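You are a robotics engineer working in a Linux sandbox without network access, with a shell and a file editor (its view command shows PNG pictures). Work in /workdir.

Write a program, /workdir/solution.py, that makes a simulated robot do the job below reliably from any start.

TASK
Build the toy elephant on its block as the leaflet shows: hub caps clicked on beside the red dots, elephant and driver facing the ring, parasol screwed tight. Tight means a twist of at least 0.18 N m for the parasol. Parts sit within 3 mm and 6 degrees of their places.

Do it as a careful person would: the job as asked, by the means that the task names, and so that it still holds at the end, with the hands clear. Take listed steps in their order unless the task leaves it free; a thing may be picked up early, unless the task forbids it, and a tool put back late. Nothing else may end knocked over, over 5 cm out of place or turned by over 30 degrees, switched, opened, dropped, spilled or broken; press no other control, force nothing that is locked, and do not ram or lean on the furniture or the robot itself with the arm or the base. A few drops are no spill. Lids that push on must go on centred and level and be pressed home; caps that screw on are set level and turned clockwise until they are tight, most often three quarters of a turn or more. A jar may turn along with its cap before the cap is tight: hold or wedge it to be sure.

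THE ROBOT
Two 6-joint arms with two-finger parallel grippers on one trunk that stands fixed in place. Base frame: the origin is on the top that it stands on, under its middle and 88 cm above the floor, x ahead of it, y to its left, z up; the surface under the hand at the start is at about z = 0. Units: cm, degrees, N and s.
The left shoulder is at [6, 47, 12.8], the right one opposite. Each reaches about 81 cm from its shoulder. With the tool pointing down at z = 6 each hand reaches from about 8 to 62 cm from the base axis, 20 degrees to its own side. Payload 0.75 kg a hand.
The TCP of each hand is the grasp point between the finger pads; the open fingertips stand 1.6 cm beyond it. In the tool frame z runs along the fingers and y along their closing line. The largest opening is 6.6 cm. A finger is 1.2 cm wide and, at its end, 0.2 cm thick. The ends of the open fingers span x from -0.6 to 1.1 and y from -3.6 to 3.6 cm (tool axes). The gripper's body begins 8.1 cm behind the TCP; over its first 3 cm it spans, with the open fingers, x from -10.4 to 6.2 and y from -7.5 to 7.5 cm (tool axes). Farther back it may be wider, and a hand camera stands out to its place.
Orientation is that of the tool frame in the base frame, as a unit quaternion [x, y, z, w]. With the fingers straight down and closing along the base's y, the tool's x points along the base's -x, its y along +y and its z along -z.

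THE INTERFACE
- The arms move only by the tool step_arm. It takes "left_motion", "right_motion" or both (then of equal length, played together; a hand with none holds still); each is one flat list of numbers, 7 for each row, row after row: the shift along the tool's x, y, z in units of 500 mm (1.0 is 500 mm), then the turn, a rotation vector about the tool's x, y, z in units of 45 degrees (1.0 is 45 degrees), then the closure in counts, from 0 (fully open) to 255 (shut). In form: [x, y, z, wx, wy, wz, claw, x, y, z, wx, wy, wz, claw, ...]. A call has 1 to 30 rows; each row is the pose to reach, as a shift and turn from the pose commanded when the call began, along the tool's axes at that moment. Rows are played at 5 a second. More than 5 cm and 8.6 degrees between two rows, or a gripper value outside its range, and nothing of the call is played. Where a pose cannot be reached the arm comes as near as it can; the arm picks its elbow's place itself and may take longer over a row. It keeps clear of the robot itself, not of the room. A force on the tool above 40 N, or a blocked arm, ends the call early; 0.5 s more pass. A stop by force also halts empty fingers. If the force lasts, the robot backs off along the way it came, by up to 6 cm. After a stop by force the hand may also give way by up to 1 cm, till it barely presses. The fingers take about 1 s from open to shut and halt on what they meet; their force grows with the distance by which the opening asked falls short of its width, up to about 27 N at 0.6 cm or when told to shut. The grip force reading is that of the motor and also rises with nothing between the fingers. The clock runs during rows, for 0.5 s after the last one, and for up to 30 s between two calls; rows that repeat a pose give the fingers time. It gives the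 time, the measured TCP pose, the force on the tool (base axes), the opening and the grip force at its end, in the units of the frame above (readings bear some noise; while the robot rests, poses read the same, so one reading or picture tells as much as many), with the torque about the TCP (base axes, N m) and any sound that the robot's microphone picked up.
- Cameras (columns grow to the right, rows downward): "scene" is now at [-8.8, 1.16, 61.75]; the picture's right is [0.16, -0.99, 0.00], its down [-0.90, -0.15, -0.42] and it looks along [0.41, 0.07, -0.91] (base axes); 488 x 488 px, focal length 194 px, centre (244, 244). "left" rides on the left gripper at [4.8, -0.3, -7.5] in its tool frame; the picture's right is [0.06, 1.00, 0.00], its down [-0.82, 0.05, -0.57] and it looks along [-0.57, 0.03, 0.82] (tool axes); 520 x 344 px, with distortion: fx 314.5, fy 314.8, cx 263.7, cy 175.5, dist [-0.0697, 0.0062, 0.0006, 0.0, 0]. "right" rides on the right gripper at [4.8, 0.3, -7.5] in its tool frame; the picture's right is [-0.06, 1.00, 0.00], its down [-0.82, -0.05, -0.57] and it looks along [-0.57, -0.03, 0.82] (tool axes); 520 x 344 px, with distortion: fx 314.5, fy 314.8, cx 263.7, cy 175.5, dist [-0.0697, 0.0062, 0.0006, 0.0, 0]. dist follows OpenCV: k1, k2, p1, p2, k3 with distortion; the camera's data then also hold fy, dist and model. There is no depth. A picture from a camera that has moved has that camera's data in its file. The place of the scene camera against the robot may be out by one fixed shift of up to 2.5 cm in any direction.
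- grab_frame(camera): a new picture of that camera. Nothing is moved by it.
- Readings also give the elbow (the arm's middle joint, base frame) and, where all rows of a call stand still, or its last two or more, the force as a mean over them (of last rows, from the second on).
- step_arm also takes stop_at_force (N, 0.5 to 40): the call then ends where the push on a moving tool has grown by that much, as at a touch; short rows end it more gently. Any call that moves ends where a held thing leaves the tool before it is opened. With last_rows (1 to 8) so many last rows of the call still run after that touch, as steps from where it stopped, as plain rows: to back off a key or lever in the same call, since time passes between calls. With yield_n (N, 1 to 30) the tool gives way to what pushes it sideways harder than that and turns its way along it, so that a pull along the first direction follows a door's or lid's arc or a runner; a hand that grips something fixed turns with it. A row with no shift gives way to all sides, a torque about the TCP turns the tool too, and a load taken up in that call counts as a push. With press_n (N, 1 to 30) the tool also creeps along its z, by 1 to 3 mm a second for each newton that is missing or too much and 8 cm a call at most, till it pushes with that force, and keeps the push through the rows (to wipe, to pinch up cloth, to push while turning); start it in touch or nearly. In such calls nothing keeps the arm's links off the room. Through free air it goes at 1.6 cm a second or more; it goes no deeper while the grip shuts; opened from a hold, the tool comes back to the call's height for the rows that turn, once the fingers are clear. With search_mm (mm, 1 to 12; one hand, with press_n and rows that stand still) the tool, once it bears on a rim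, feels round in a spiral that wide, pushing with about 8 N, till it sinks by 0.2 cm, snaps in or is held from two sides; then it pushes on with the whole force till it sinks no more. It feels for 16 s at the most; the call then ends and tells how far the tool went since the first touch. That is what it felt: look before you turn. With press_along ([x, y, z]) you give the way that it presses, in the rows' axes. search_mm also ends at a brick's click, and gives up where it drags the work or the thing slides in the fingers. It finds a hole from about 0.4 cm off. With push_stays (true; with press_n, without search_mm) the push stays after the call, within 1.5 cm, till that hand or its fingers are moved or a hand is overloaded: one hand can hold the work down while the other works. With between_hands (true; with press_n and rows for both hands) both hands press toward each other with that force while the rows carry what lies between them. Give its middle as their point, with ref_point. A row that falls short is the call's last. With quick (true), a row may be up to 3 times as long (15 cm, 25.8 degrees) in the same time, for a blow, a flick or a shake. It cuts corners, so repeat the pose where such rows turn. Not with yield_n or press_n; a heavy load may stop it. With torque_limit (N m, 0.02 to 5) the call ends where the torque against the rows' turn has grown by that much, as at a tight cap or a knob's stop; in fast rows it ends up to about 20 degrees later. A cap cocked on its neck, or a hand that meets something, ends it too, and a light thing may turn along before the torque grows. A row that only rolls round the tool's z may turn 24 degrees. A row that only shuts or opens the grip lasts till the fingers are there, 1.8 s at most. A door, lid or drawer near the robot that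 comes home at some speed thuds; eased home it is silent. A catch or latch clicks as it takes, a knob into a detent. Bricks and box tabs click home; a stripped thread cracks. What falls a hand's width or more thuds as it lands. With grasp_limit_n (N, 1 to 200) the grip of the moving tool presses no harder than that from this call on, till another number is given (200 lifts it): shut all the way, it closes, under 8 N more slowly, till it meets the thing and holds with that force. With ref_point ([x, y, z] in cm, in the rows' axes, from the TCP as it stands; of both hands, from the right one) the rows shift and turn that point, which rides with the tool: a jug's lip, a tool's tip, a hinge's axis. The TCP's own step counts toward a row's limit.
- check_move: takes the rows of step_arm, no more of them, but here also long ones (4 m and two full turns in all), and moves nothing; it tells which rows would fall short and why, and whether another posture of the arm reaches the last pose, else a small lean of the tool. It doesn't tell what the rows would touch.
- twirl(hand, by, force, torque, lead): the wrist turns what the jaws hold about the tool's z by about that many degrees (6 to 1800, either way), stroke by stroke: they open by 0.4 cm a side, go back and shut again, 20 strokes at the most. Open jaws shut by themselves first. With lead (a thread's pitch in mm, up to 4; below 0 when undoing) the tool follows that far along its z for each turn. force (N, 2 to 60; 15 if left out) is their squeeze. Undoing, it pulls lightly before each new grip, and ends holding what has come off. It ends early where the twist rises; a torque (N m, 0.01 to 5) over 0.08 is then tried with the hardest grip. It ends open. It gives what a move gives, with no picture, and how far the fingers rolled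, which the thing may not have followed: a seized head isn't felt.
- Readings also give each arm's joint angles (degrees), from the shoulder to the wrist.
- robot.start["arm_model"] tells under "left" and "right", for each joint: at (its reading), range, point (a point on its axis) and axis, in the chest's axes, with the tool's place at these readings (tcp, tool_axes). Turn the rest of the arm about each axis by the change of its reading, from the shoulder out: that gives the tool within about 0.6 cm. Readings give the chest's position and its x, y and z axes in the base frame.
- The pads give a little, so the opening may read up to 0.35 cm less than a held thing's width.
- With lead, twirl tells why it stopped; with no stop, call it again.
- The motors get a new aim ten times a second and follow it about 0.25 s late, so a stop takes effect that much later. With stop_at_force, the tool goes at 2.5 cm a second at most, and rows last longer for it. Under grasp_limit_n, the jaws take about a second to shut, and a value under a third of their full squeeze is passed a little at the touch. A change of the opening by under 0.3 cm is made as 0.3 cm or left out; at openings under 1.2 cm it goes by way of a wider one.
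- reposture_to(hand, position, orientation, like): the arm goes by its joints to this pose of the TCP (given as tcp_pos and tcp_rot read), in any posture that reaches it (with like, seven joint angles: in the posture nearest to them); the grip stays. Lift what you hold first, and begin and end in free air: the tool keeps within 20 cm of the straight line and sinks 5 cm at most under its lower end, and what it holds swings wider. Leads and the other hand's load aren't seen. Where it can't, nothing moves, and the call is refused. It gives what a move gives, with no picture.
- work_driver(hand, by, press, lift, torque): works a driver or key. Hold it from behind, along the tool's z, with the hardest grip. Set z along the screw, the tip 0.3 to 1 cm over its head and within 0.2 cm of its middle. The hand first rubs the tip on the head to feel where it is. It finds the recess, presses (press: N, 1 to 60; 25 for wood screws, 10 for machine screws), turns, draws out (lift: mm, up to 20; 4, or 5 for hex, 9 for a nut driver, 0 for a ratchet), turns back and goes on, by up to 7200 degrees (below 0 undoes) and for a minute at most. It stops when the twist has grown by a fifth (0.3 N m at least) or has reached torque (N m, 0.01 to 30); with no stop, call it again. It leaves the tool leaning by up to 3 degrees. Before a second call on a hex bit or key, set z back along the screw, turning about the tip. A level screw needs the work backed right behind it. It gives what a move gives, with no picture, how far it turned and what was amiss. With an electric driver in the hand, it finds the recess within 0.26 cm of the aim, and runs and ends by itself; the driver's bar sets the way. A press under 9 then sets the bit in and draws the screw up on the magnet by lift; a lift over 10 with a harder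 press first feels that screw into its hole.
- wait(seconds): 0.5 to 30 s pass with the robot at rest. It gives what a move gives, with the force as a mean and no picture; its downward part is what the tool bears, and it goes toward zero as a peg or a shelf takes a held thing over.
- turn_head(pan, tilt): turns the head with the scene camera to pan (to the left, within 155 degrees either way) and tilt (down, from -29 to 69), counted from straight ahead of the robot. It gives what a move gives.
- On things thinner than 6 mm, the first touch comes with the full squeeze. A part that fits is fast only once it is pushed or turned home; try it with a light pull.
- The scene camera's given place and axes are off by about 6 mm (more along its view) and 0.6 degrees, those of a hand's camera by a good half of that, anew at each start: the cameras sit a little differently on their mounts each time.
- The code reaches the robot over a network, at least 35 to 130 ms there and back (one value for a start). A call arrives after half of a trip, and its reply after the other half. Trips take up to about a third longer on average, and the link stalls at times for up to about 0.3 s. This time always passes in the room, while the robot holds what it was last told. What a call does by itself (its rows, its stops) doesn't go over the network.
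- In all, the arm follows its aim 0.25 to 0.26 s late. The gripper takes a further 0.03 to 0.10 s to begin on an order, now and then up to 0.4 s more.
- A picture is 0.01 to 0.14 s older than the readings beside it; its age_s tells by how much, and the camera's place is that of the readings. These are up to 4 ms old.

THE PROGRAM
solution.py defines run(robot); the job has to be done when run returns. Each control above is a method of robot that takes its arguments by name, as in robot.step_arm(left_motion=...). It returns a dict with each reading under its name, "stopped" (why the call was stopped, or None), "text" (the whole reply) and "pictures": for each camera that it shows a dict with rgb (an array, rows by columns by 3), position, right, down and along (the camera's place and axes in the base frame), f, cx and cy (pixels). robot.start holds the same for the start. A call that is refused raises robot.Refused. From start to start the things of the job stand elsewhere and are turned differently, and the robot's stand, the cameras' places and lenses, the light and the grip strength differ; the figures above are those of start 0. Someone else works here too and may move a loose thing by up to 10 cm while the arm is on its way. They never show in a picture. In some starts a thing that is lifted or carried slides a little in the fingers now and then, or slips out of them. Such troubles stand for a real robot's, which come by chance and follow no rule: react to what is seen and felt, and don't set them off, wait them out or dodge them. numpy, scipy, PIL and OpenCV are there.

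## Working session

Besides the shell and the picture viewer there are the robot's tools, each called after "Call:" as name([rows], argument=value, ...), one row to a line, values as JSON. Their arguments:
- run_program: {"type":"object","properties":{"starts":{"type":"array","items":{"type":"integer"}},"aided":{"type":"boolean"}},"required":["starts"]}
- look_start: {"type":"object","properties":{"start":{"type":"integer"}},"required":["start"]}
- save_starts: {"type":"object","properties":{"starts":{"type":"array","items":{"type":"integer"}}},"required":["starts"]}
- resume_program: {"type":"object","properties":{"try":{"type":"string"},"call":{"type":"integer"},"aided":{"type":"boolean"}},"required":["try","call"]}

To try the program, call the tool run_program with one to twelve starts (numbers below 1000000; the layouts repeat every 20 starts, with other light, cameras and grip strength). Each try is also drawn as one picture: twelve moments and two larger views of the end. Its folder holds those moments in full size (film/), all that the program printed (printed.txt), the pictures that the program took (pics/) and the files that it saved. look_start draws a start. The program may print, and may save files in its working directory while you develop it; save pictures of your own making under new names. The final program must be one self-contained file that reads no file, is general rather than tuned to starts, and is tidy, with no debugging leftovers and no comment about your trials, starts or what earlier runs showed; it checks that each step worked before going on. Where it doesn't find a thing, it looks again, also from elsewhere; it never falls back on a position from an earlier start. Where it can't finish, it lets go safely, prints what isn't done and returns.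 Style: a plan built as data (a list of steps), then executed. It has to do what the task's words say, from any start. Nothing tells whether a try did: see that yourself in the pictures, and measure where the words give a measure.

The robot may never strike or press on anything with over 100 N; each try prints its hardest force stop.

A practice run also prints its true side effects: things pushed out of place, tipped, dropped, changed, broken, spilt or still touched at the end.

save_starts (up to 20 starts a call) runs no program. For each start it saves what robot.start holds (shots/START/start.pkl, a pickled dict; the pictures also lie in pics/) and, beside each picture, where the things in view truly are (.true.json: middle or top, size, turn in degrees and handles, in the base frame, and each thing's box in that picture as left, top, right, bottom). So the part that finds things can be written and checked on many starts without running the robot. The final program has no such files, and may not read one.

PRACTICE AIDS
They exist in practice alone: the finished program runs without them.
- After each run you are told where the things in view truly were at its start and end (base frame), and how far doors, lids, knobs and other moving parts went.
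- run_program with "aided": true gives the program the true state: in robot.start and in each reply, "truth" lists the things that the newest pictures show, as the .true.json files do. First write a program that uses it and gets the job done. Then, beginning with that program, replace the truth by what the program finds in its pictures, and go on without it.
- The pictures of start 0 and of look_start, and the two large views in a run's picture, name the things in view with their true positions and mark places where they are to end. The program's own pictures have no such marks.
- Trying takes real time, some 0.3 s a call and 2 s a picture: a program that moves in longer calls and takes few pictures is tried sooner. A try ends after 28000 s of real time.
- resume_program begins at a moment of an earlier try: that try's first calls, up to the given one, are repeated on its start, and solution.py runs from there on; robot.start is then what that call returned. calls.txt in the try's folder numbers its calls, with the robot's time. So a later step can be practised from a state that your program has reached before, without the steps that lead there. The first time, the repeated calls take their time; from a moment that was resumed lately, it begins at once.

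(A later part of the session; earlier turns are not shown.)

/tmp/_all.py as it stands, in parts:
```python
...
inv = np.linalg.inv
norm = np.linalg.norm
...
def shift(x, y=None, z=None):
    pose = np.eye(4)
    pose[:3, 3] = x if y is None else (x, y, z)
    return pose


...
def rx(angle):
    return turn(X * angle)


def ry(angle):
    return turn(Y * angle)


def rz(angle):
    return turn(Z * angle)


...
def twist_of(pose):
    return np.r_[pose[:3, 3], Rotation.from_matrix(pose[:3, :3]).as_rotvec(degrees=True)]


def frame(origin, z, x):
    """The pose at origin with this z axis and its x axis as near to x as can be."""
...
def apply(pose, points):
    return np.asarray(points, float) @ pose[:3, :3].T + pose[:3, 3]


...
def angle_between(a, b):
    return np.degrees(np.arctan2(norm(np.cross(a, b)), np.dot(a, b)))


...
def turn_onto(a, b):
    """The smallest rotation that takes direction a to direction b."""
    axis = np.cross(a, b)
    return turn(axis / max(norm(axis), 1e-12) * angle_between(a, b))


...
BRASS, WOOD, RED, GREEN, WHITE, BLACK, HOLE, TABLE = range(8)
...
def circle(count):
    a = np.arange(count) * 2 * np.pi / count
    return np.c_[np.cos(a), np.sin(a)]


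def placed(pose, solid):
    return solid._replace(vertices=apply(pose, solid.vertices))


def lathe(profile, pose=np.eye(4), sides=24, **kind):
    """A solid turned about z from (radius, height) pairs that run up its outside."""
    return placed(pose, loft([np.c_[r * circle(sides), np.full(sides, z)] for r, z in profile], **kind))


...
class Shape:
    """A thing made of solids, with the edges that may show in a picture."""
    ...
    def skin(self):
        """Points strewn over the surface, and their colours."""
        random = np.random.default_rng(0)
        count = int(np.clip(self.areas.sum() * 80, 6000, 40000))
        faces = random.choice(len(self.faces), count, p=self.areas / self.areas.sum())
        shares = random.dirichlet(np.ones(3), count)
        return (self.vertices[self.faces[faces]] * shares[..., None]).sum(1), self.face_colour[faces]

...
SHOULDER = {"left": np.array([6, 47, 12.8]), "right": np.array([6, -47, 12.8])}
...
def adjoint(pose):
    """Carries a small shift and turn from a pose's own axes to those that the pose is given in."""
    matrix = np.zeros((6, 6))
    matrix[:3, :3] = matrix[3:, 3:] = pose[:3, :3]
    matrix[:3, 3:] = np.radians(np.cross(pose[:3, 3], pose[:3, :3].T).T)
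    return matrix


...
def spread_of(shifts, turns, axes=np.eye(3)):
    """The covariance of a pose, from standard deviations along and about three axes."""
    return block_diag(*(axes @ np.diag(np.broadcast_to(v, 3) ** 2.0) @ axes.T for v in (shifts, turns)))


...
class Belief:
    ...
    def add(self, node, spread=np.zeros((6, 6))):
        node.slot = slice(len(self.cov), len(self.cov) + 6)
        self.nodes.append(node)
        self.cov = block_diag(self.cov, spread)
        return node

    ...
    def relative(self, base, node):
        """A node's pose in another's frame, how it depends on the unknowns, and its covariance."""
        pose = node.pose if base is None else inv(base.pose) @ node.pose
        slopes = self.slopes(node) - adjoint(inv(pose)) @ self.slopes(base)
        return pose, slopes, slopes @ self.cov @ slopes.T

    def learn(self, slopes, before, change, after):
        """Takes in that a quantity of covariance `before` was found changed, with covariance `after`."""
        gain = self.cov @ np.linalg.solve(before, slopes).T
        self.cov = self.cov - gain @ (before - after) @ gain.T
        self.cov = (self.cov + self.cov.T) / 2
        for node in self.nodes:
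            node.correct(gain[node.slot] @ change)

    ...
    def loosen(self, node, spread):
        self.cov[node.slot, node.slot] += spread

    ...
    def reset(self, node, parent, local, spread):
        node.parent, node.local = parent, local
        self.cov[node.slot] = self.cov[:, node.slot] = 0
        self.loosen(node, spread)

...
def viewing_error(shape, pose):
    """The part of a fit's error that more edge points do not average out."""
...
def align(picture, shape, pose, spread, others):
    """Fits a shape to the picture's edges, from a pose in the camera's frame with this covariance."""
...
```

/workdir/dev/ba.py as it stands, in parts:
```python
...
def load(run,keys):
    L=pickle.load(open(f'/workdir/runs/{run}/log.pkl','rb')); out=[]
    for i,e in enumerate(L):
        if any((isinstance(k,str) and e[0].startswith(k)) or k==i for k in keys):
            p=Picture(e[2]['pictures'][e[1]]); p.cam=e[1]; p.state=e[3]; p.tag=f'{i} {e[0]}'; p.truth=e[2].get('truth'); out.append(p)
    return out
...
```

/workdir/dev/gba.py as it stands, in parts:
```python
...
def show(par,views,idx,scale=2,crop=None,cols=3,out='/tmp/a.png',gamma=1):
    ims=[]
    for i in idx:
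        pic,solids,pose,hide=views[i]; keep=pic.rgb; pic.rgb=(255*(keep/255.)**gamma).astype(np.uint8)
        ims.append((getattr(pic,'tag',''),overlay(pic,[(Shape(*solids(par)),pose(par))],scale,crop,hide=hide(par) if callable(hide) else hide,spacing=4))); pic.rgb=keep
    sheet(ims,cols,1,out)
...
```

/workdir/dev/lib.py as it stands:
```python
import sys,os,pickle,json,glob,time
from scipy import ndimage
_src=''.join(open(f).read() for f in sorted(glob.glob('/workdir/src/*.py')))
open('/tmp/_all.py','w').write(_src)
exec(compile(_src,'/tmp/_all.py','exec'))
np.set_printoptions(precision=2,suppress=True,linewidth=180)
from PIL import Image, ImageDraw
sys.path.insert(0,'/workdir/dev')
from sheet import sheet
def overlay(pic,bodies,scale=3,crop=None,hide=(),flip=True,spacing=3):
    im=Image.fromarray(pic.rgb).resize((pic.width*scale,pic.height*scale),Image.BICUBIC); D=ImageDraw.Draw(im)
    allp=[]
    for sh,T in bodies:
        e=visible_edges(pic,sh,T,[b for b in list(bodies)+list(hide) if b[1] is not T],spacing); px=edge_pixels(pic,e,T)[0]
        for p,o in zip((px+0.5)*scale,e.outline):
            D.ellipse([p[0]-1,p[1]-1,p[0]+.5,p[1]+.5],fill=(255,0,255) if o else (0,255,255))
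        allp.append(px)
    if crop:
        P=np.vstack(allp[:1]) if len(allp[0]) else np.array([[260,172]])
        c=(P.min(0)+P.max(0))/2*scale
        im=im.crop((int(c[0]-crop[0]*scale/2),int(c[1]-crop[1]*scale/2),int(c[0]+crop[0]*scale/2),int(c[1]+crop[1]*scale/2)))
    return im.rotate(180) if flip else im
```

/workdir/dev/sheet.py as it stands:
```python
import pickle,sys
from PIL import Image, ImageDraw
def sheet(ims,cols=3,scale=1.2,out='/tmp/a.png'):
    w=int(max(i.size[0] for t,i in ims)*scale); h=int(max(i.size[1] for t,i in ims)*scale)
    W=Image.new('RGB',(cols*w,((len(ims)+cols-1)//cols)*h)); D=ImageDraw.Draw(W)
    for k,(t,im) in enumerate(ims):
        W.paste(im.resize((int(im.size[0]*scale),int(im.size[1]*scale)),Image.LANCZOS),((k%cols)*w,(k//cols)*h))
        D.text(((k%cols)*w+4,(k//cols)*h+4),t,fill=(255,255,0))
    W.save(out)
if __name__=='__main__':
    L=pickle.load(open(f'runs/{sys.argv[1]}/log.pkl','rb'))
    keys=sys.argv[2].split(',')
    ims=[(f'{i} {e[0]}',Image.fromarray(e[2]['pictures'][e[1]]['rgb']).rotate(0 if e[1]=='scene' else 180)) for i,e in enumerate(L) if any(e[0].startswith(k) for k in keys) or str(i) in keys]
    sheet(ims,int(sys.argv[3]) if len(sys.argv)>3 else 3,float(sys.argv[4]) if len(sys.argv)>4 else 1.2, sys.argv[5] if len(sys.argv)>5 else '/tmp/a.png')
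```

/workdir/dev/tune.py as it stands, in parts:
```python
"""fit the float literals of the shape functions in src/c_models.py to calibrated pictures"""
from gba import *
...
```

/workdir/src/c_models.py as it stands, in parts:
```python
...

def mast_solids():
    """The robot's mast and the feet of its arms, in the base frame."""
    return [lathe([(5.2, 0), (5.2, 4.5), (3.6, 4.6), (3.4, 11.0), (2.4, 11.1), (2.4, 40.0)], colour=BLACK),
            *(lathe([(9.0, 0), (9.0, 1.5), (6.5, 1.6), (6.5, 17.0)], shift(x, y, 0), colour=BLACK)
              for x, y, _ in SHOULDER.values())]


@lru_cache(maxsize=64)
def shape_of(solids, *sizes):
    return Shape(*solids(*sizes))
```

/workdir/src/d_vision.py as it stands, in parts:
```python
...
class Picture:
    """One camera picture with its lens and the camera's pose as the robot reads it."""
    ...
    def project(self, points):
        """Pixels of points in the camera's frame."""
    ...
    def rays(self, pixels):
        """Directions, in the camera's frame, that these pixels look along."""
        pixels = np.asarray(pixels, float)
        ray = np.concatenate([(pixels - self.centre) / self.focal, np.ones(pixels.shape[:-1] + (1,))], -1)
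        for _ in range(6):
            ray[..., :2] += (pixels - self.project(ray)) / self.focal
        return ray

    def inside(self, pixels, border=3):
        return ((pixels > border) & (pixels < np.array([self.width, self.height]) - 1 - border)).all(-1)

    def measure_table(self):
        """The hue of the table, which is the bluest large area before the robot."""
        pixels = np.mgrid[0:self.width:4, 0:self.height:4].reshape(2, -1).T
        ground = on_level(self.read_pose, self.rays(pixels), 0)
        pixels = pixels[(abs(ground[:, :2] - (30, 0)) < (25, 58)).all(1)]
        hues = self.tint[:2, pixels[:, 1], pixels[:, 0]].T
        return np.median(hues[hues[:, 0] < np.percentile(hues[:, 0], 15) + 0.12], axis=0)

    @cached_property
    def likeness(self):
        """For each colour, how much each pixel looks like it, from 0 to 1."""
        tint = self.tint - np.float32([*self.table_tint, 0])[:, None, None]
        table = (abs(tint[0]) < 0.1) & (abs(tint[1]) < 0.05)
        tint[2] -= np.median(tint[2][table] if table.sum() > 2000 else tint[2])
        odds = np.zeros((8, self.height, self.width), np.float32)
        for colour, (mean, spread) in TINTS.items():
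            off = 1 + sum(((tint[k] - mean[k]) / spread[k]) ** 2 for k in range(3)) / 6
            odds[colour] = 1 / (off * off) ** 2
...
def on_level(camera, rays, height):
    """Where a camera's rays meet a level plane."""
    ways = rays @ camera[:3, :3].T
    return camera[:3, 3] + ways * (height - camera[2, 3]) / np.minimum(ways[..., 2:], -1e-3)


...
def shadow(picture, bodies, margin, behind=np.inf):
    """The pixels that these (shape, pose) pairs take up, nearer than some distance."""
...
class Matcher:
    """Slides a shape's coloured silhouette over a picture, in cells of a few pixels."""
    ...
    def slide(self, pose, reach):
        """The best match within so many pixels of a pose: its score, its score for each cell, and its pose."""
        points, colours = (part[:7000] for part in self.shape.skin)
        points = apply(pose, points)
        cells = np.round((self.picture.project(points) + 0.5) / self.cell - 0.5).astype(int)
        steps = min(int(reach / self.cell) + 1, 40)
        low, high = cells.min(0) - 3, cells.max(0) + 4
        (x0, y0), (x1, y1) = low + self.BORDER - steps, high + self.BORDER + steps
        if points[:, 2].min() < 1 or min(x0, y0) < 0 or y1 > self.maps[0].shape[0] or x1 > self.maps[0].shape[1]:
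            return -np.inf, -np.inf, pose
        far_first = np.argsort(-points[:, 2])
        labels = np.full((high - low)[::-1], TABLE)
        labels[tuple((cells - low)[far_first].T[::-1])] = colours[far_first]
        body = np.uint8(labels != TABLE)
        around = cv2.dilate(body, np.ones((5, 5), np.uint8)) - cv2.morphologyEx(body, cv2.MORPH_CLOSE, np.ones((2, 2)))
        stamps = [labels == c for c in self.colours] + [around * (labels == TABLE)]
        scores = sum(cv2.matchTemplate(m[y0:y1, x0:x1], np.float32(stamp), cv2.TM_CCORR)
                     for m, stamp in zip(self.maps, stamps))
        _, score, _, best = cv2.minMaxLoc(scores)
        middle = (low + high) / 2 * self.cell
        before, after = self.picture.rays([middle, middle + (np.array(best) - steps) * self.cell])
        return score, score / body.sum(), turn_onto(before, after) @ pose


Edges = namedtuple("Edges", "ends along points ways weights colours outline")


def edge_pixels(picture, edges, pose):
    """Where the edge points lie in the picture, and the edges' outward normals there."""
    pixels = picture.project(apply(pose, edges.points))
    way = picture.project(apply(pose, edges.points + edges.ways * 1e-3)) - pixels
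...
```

View /tmp/a.png

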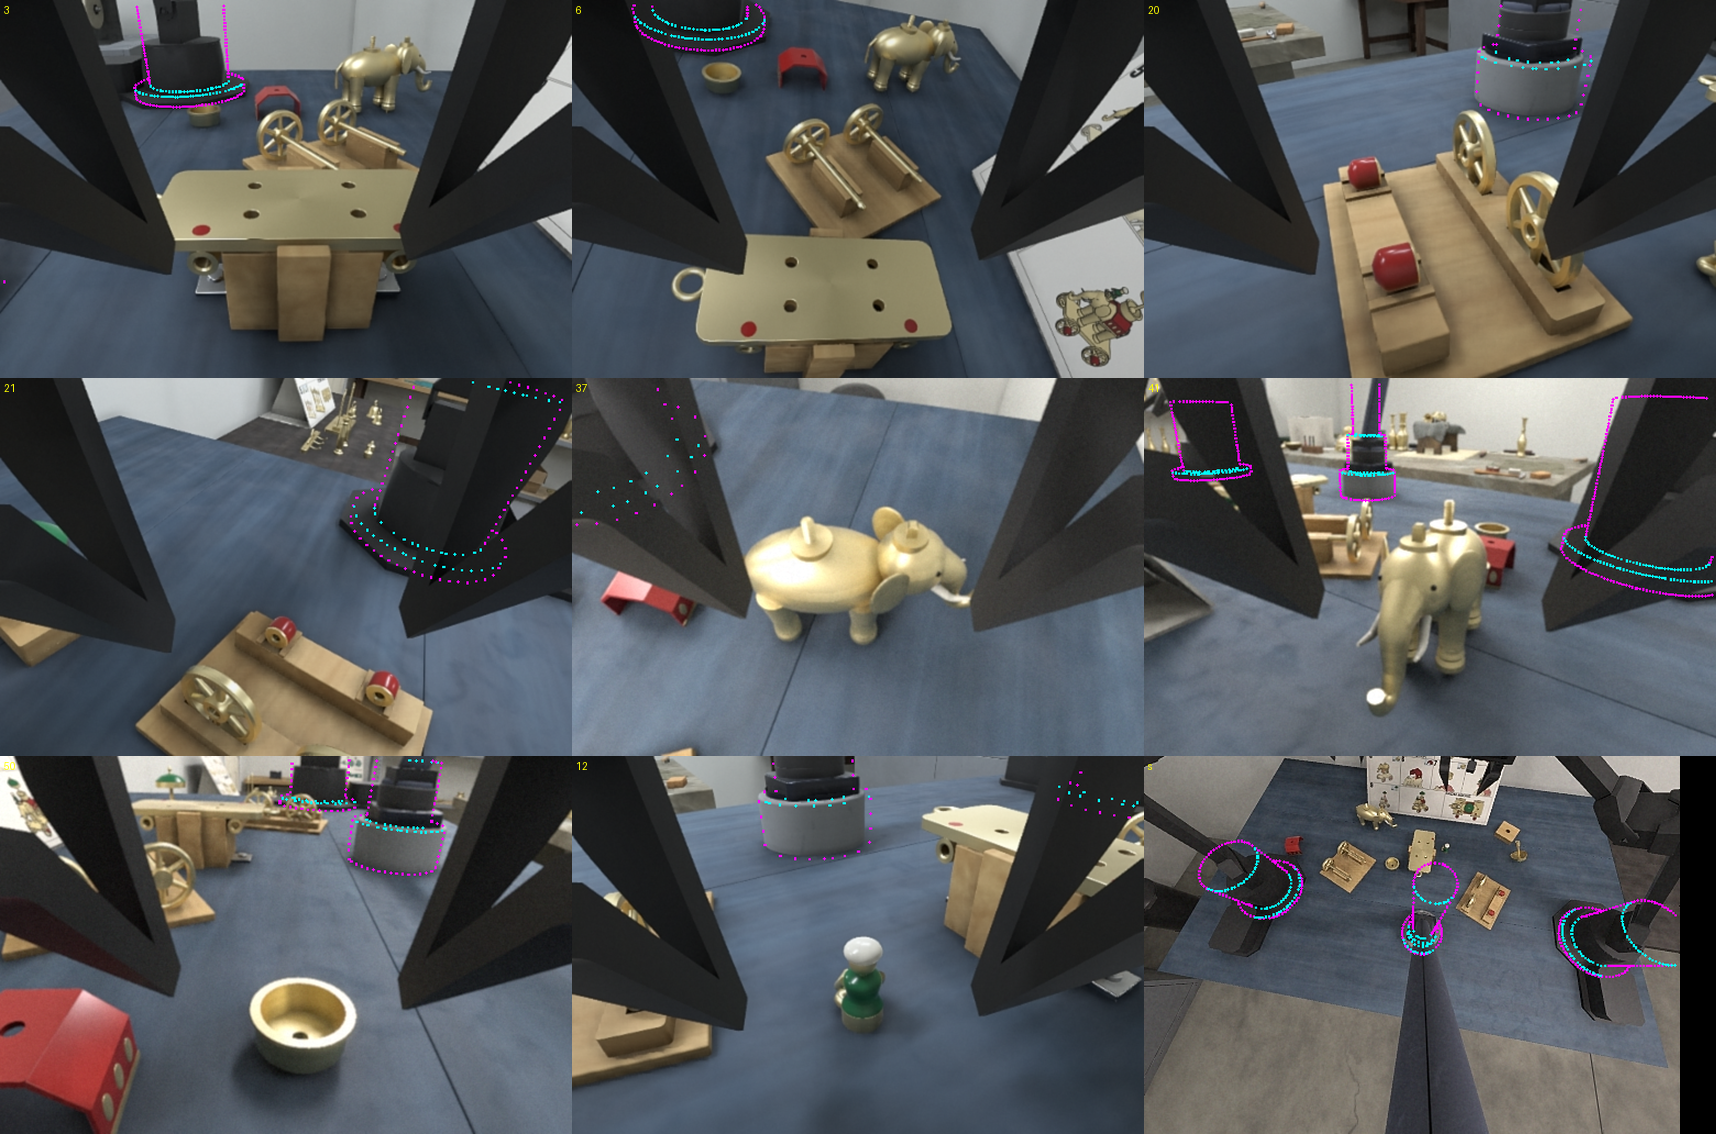

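```bash
cd /workdir; python3 - <<'E'
t=open('src/c_models.py').read()
old=t[t.index('def mast_solids'):t.index('@lru_cache')]
t=t.replace(old,'''def mast_solids():
    """The robot's mast and the feet of its arms, in the base frame."""
    return [lathe([(4.9, 0), (4.9, 4.5), (3.6, 4.6), (3.2, 11.0)], colour=BLACK),
            lathe([(2.1, 0), (2.1, 36.0)], shift(0, 0, 11.0) @ ry(-13), colour=BLACK),
            *(lathe([(10.3, 0), (10.3, 1.5), (6.5, 1.6), (6.5, 17.0)], shift(x, y, 0), colour=BLACK)
              for x, y, _ in SHOULDER.values())]


''')
open('src/c_models.py','w').write(t)
E
cat > src/f_scene.py <<'E'
# ---------------------------------------------------------------- the things on the table

# spins: how many turns about z look alike (0 for a round thing); ups: the ways up that it can rest.
Kind = namedtuple("Kind", "solids spins ups")
KINDS = {
    "leaflet": Kind(leaflet_solids, 1, [Z]),
    "block": Kind(stand_solids, 1, [Z]),
    "cart": Kind(cart_solids, 1, [Z]),
    "rest": Kind(rest_solids, 1, [Z]),
    "rack": Kind(rack_solids, 1, [Z]),
    "holder": Kind(holder_solids, 4, [Z]),
    "elephant": Kind(elephant_solids, 1, [Z, (0.1, 1, 0), (0.1, -1, 0)]),
    "saddle": Kind(saddle_solids, 2, [Z, -Z, X, Y]),
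    "parasol": Kind(parasol_solids, 0, [X, (0.64, 0, -0.77), (0.94, 0, 0.35)]),
    "seat": Kind(seat_solids, 0, [Z, -Z, (1, 0, 0.17)]),
    "driver": Kind(driver_solids, 1, [Z, -X, (-0.5, 0.87, 0), (-0.5, -0.87, 0), (0.97, 0, 0.25)]),
    "axle": Kind(axle_solids, 0, [(0.97, 0, -0.25), Z]),
    "wheel": Kind(wheel_solids, 0, [Z, X]),
    "cap": Kind(cap_solids, 0, [X, Z]),
}

# Where the fixtures hold the parts: the fixture, the part's pose in it, and its play in cm and degrees.
ENDS = {"front": -1, "rear": 1}
NESTS = {"cart": ("block", np.eye(4), (0.1, 0.08, 0.02), (0.1, 0.1, 0.8)),
         "parasol": ("holder", shift(0, 0, 0.62), (0.08, 0.08, 0.04), (2, 2, 0))}
for end, sign in ENDS.items():
    NESTS[f"{end} axle"] = ("rest", shift(-4.0, 3.4 * sign, 3.0) @ ry(90), (0.04, 0.06, 0.25), (0.8, 0.8, 0))
    NESTS[f"{end} wheel"] = ("rack", shift(3.0, 3.4 * sign, 3.0) @ ry(90), (0.06, 0.1, 0.12), (2, 2.5, 0))
    NESTS[f"{end} cap"] = ("rack", shift(-2.42, 3.4 * sign, 3.0) @ ry(-90), (0.05, 0.06, 0.15), (2, 1, 0))


class Thing(Node):
    def __init__(self, name):
        super().__init__()
        self.name, self.kind = name, KINDS[name.split()[-1]]
        self.shape = shape_of(self.kind.solids)
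        self.found = False

    @property
    def middle(self):
        return apply(self.pose, self.shape.middle)

    def resting(self, up):
        """Its pose on the table with this way up, and with its middle over the origin."""
        pose = turn_onto(up, Z) if angle_between(up, Z) < 179 else rx(180)
        return shift(*-apply(pose, self.shape.middle)[:2], -apply(pose, self.shape.vertices)[:, 2].min()) @ pose

    def on_table(self, pose, aside, yaw):
        """The covariance of this pose on the table, when it may have slid and turned so much."""
        upright = self.kind.ups[0] is Z and pose[2, 2] > 0.99
        height, tilt = (0.02, 0.15) if upright else (0.1, 4)
        lever = adjoint(shift(self.shape.middle))
        return lever @ spread_of((aside, aside, height), (tilt, tilt, yaw), pose[:3, :3].T) @ lever.T


class Camera(Node):
    """A camera on its mount, which sits a little off the place that the robot reports."""

    def __init__(self, name, mount, parent=None):
        super().__init__(mount, parent)
        self.name, self.mount, self.table_tint = name, mount, None


class Scene(Belief):
    """The things, the hands and the cameras, as the pictures have shown them."""

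    def __init__(self):
        super().__init__()
        self.hands = {}
        names = ["leaflet", "block", "rest", "rack", "elephant", "saddle", "holder", "seat", "driver", *NESTS]
        self.things = {name: self.add(Thing(name)) for name in names}

    def __getitem__(self, name):
        return self.things[name]

    def family(self, thing):
        """A thing and all that rides on it."""
        riders = [other for other in self.things.values() if other.parent is thing and other.found]
        return [thing] + [member for rider in riders for member in self.family(rider)]

    def bodies(self, camera, but=()):
        """All that may hide something from a camera, as (shape, pose in the camera's frame)."""
        bodies = [(shape_of(mast_solids), np.eye(4))]
        bodies += [(thing.shape, thing.pose) for thing in self.things.values() if thing.found and thing not in but]
        for hand in self.hands.values():
            bodies.append((hand.fingers, hand.tool.pose))
            if hand.camera is not camera:
                bodies.append((shape_of(hand_solids), hand.tool.pose))
        view = inv(camera.pose)
        return [(shape, view @ pose) for shape, pose in bodies if apply(view @ pose, shape.middle)[2] > -shape.radius]

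    def fit(self, camera, picture, node, shape, others, slack=0):
        """Fits a node's shape to a picture; gives the fit and a function that takes it in."""
        pose, slopes, spread = self.relative(camera, node)
        spread = spread + viewing_error(shape, pose) + slopes[:, node.slot] @ (slack * np.ones((6, 6))) @ slopes[:, node.slot].T
        fit = align(picture, shape, pose, spread, others)

        def accept():
            self.loosen(node, slack)
            self.learn(slopes, spread, fit.change, fit.spread)
        return fit, accept

    def measure(self, camera, picture, thing, slack=None):
        """Whether a picture shows the thing where it should be; None if too little of it could show."""
        others = self.bodies(camera, [thing])
        fit, accept = self.fit(camera, picture, thing, thing.shape, others)
        if slack is not None and fit.share < SURE_SHARE:
            loose, accept_loose = self.fit(camera, picture, thing, thing.shape, others, slack)
            if loose.share > fit.share + 0.07:
                fit, accept = loose, accept_loose
        thing.fit = fit
        if fit.points < 25:
            return None
        if fit.share > LEAST_SHARE:
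            accept()
        return fit.share > LEAST_SHARE

    def in_view(self, camera, picture, farthest):
        """The things near enough to be measured in a picture, the largest first."""
        sizes = {}
        for thing in self.things.values():
            middle = apply(inv(camera.pose), thing.middle)
            size = thing.shape.radius / norm(middle) * picture.focal[0]
            if thing.found and 2 < middle[2] < farthest and picture.inside(picture.project(middle), -size / 3):
                sizes[thing] = size
        return sorted(sizes, key=sizes.get, reverse=True)

    def search(self, camera, picture, thing, riders=(), near=None):
        """Looks for a thing, with the parts that it holds, in all of a picture that nothing else explains."""
        shape = Shape(*thing.shape.solids,
                      *(placed(local, solid) for rider, local in riders for solid in rider.shape.solids))
        others = self.bodies(camera, [thing, *(rider for rider, _ in riders)])
        taken = shadow(picture, others, 1) | ~picture.table_area(camera.pose)
        view, matches = inv(camera.pose), []
        for spot_, distance in seeds(picture, camera.pose, shape, taken, near):
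            matcher = Matcher(picture, shape, distance, taken)
            reach = 0.7 * shape.radius / distance * picture.focal[0] + 2
            for up in thing.kind.ups:
                spins = thing.kind.spins if abs(up[2]) == 1 else 1
                for yaw in np.arange(0, 360 / spins, 15) if spins else [0]:
                    pose = shift(*spot_[:2], 0) @ rz(yaw) @ thing.resting(up)
                    score, slid = matcher.slide_level(camera.pose, pose, reach)
                    matches.append((score, slid))
        trials = []
        for score, pose in sorted(matches, key=lambda match: -match[0]):
            if len(trials) < 5 and score > 0 and all(apart(pose, other) for _, other, _ in trials):
                spread = thing.on_table(pose, 0.008 * norm(pose[:3, 3] - camera.pose[:3, 3]), 6)
                spread = spread + 9 * viewing_error(shape, view @ pose)
                fit = align(picture, shape, view @ pose, spread, others)
                trials.append((score * fit.share, pose, fit))
        if not trials:
            return False
        _, pose, thing.fit = max(trials, key=lambda trial: trial[0])
        if thing.fit.share < LEAST_SHARE or thing.fit.points < 12:
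            return False
        self.reset(thing, None, pose, thing.on_table(pose, 10, 30))
        _, slopes, before = self.relative(camera, thing)
        after = thing.fit.spread + viewing_error(shape, view @ pose)
        gain = before @ inv(before + after)
        self.learn(slopes, before, gain @ thing.fit.change, before - gain @ before + 0 * after)
        thing.found = True
        return True


SURE_SHARE, LEAST_SHARE = 0.6, 0.4


def apart(pose, other):
    step = twist_of(inv(pose) @ other)
    return norm(step[:3]) > 1.5 or norm(step[3:]) > 25


def seeds(picture, camera, shape, taken, near):
    """Places on the table where a picture has unexplained patches of a shape's colours, with their distances."""
    shares = np.bincount(shape.skin[1], minlength=8) / len(shape.skin[1])
    colours = [colour for colour in range(HOLE) if shares[colour] > 0.1]
    evidence = picture.likeness[colours].max(0) * ~taken
    height = shape.middle[2] - shape.vertices[:, 2].min()
    size = shape.radius / camera[2, 3] * picture.focal[0] * 0.8
    evidence = cv2.GaussianBlur(evidence, (0, 0), max(size / 2.5, 1))
    found, best = [], evidence.max()
    for _ in range(30):
        _, peak, _, pixel = cv2.minMaxLoc(evidence)
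        if peak < max(0.08, 0.3 * best) or len(found) == 8:
            break
        cv2.circle(evidence, pixel, int(size) + 2, 0, -1)
        place = on_level(camera, picture.rays(pixel), min(height, 4))
        if near is None or norm(place[:2] - near[0][:2]) < near[1]:
            found.append((place, norm(place - camera[:3, 3])))
    return found


E
python3 - <<'E'
t=open('/workdir/src/d_vision.py').read()
t=t.replace('''    @cached_property
    def likeness(self):''','''    def table_area(self, camera):
        """The pixels whose rays end on the table."""
        pixels = np.mgrid[0:self.height, 0:self.width][::-1].transpose(1, 2, 0)[::4, ::4]
        area = (abs(on_level(camera, self.rays(pixels), 0)[..., :2] - (35, 0)) < (50, 75)).all(-1)
        if camera[2, 3] > 55:
            blue = cv2.erode(np.uint8(area & (self.likeness[TABLE, ::4, ::4] > 0.6)), np.ones((3, 3), np.uint8))
            _, labels, stats, _ = cv2.connectedComponentsWithStats(blue)
            large = blue * (stats[labels, cv2.CC_STAT_AREA] > 0.2 * stats[1:, cv2.CC_STAT_AREA].max())
            area = cv2.dilate(cv2.fillConvexPoly(large, cv2.convexHull(cv2.findNonZero(large)), 1), None)
        return cv2.resize(np.uint8(area), (self.width, self.height), interpolation=cv2.INTER_NEAREST) > 0

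    @cached_property
    def likeness(self):''')
t=t.replace('''        return score, score / body.sum(), turn_onto(before, after) @ pose
''','''        return score, score / body.sum(), turn_onto(before, after) @ pose

    def slide_level(self, camera, pose, reach):
        """The best match for a pose in the base frame that keeps its height: its score in cm2, and its pose."""
        score, _, slid = self.slide(inv(camera) @ pose, reach)
        middle, seen = apply(pose, self.shape.middle), apply(slid, self.shape.middle)
        return score * (self.cell * seen[2] / self.picture.focal[0]) ** 2, \\
            shift(on_level(camera, seen, middle[2]) - middle) @ pose
''')
open('/workdir/src/d_vision.py','w').write(t)
E
cat > dev/t_search.py <<'E'
import sys; sys.path.insert(0,'/workdir/dev')
from lib import *
TRUTH={'leaflet':'toy elephant leaflet','cart':'toy cart','rest':'axle rest','rack':'wheel rack','elephant':'brass elephant','saddle':'red saddle','holder':'parasol block','seat':'round seat','driver':'elephant driver','parasol':'parasol'}
ims=[]
for s in map(int,sys.argv[1].split(',')):
    st=pickle.load(open(f'shots/{s}/start.pkl','rb'))
    tr={t['name']:t for t in json.load(open(f'shots/{s}/pics/000_scene.true.json'))['things']}
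    p=Picture(st['pictures']['scene']); p.table_tint=p.measure_table()
    sc=Scene(); cam=sc.add(Camera('scene',p.read_pose),spread_of(1.3,.5)); t0=time.time(); out=[]
    for name in ["leaflet", "block", "rest", "rack", "elephant", "saddle", "holder","parasol", "seat", "driver"]:
        riders=[(sc[k],v[1]) for k,v in NESTS.items() if v[0]==name and k!='parasol']
        ok=sc.search(cam,p,sc[name],riders)
        if ok:
            for r,l in riders: sc.reset(r,sc[name],l,spread_of(*NESTS[r.name][2:])); r.found=True
        th=sc['cart' if name=='block' else name]; k=TRUTH[th.name]
        out.append(f"{name[:4]} {'%.2f'%sc[name].fit.share if hasattr(sc[name],'fit') else '-'}"+(' (%.1f,%.1f)'%tuple(th.middle[:2]-tr[k]['centre'][:2]) if ok and k in tr else '' if ok else ' MISS'))
    print(s,'%.0fs'%(time.time()-t0),' '.join(out))
    ims.append((str(s),overlay(p,sc.bodies(cam)[1:],3,flip=False,spacing=2).crop((300,350,1200,1050))))
sheet(ims,3,0.7)
E
python3 dev/t_search.py 0,2,3,5,9,12
```

```text
0 5s leaf 0.48 (0.9,0.8) bloc 0.77 (0.8,0.5) rest 0.73 (0.8,0.7) rack 0.67 (0.6,0.5) elep 0.73 (0.9,0.5) sadd 0.67 (1.0,0.9) hold 0.85 (0.4,0.7) para 0.72 (0.3,0.6) seat 0.76 (0.9,0.6) driv 0.69 (0.7,0.5)
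2 6s leaf 0.52 (-0.4,1.9) bloc 0.76 (-0.6,2.0) rest 0.70 (-0.4,2.0) rack 0.70 (-0.7,2.2) elep 0.71 (-0.0,1.8) sadd 0.73 (-0.4,2.1) hold 0.69 (-0.9,2.2) para 0.59 (-23.9,65.1) seat 0.42 (-26.1,-6.7) driv 0.66 (-0.6,1.8)
3 7s leaf 0.50 (0.4,-0.8) bloc 0.74 (0.2,-0.8) rest 0.67 (0.2,-0.9) rack 0.67 (0.1,-0.7) elep 0.70 (-0.0,-1.1) sadd 0.54 (0.2,-1.2) hold 0.79 (-0.1,-0.9) para 0.69 (0.0,-0.6) seat 0.78 (0.4,-0.8) driv 0.21 MISS
5 7s leaf 0.53 (2.7,-1.0) bloc 0.76 (2.4,-0.9) rest 0.73 (1.6,-0.8) rack 0.71 (1.6,-1.1) elep 0.69 (2.7,-0.4) sadd 0.64 (2.0,-0.8) hold 0.81 (2.0,-1.3) para 0.74 (1.8,-1.6) seat 0.76 (2.5,0.1) driv - MISS
9 6s leaf 0.56 (1.9,0.7) bloc 0.76 (1.5,1.4) rest 0.71 (1.3,1.7) rack 0.71 (1.3,1.2) elep 0.74 (1.7,1.6) sadd 0.73 (1.7,1.8) hold 0.76 (1.4,1.1) para 0.67 (1.8,1.3) seat 0.76 (1.7,2.2) driv 0.60 (1.8,1.2)
12 7s leaf 0.46 (1.2,-0.3) bloc 0.74 (1.0,-0.4) rest 0.71 (0.9,-0.5) rack 0.65 (1.0,-0.5) elep 0.67 (0.9,-0.4) sadd 0.57 (0.8,-0.4) hold 0.61 (1.0,-0.4) para 0.51 (7.3,71.6) seat 0.16 MISS driv 0.16 MISS
```

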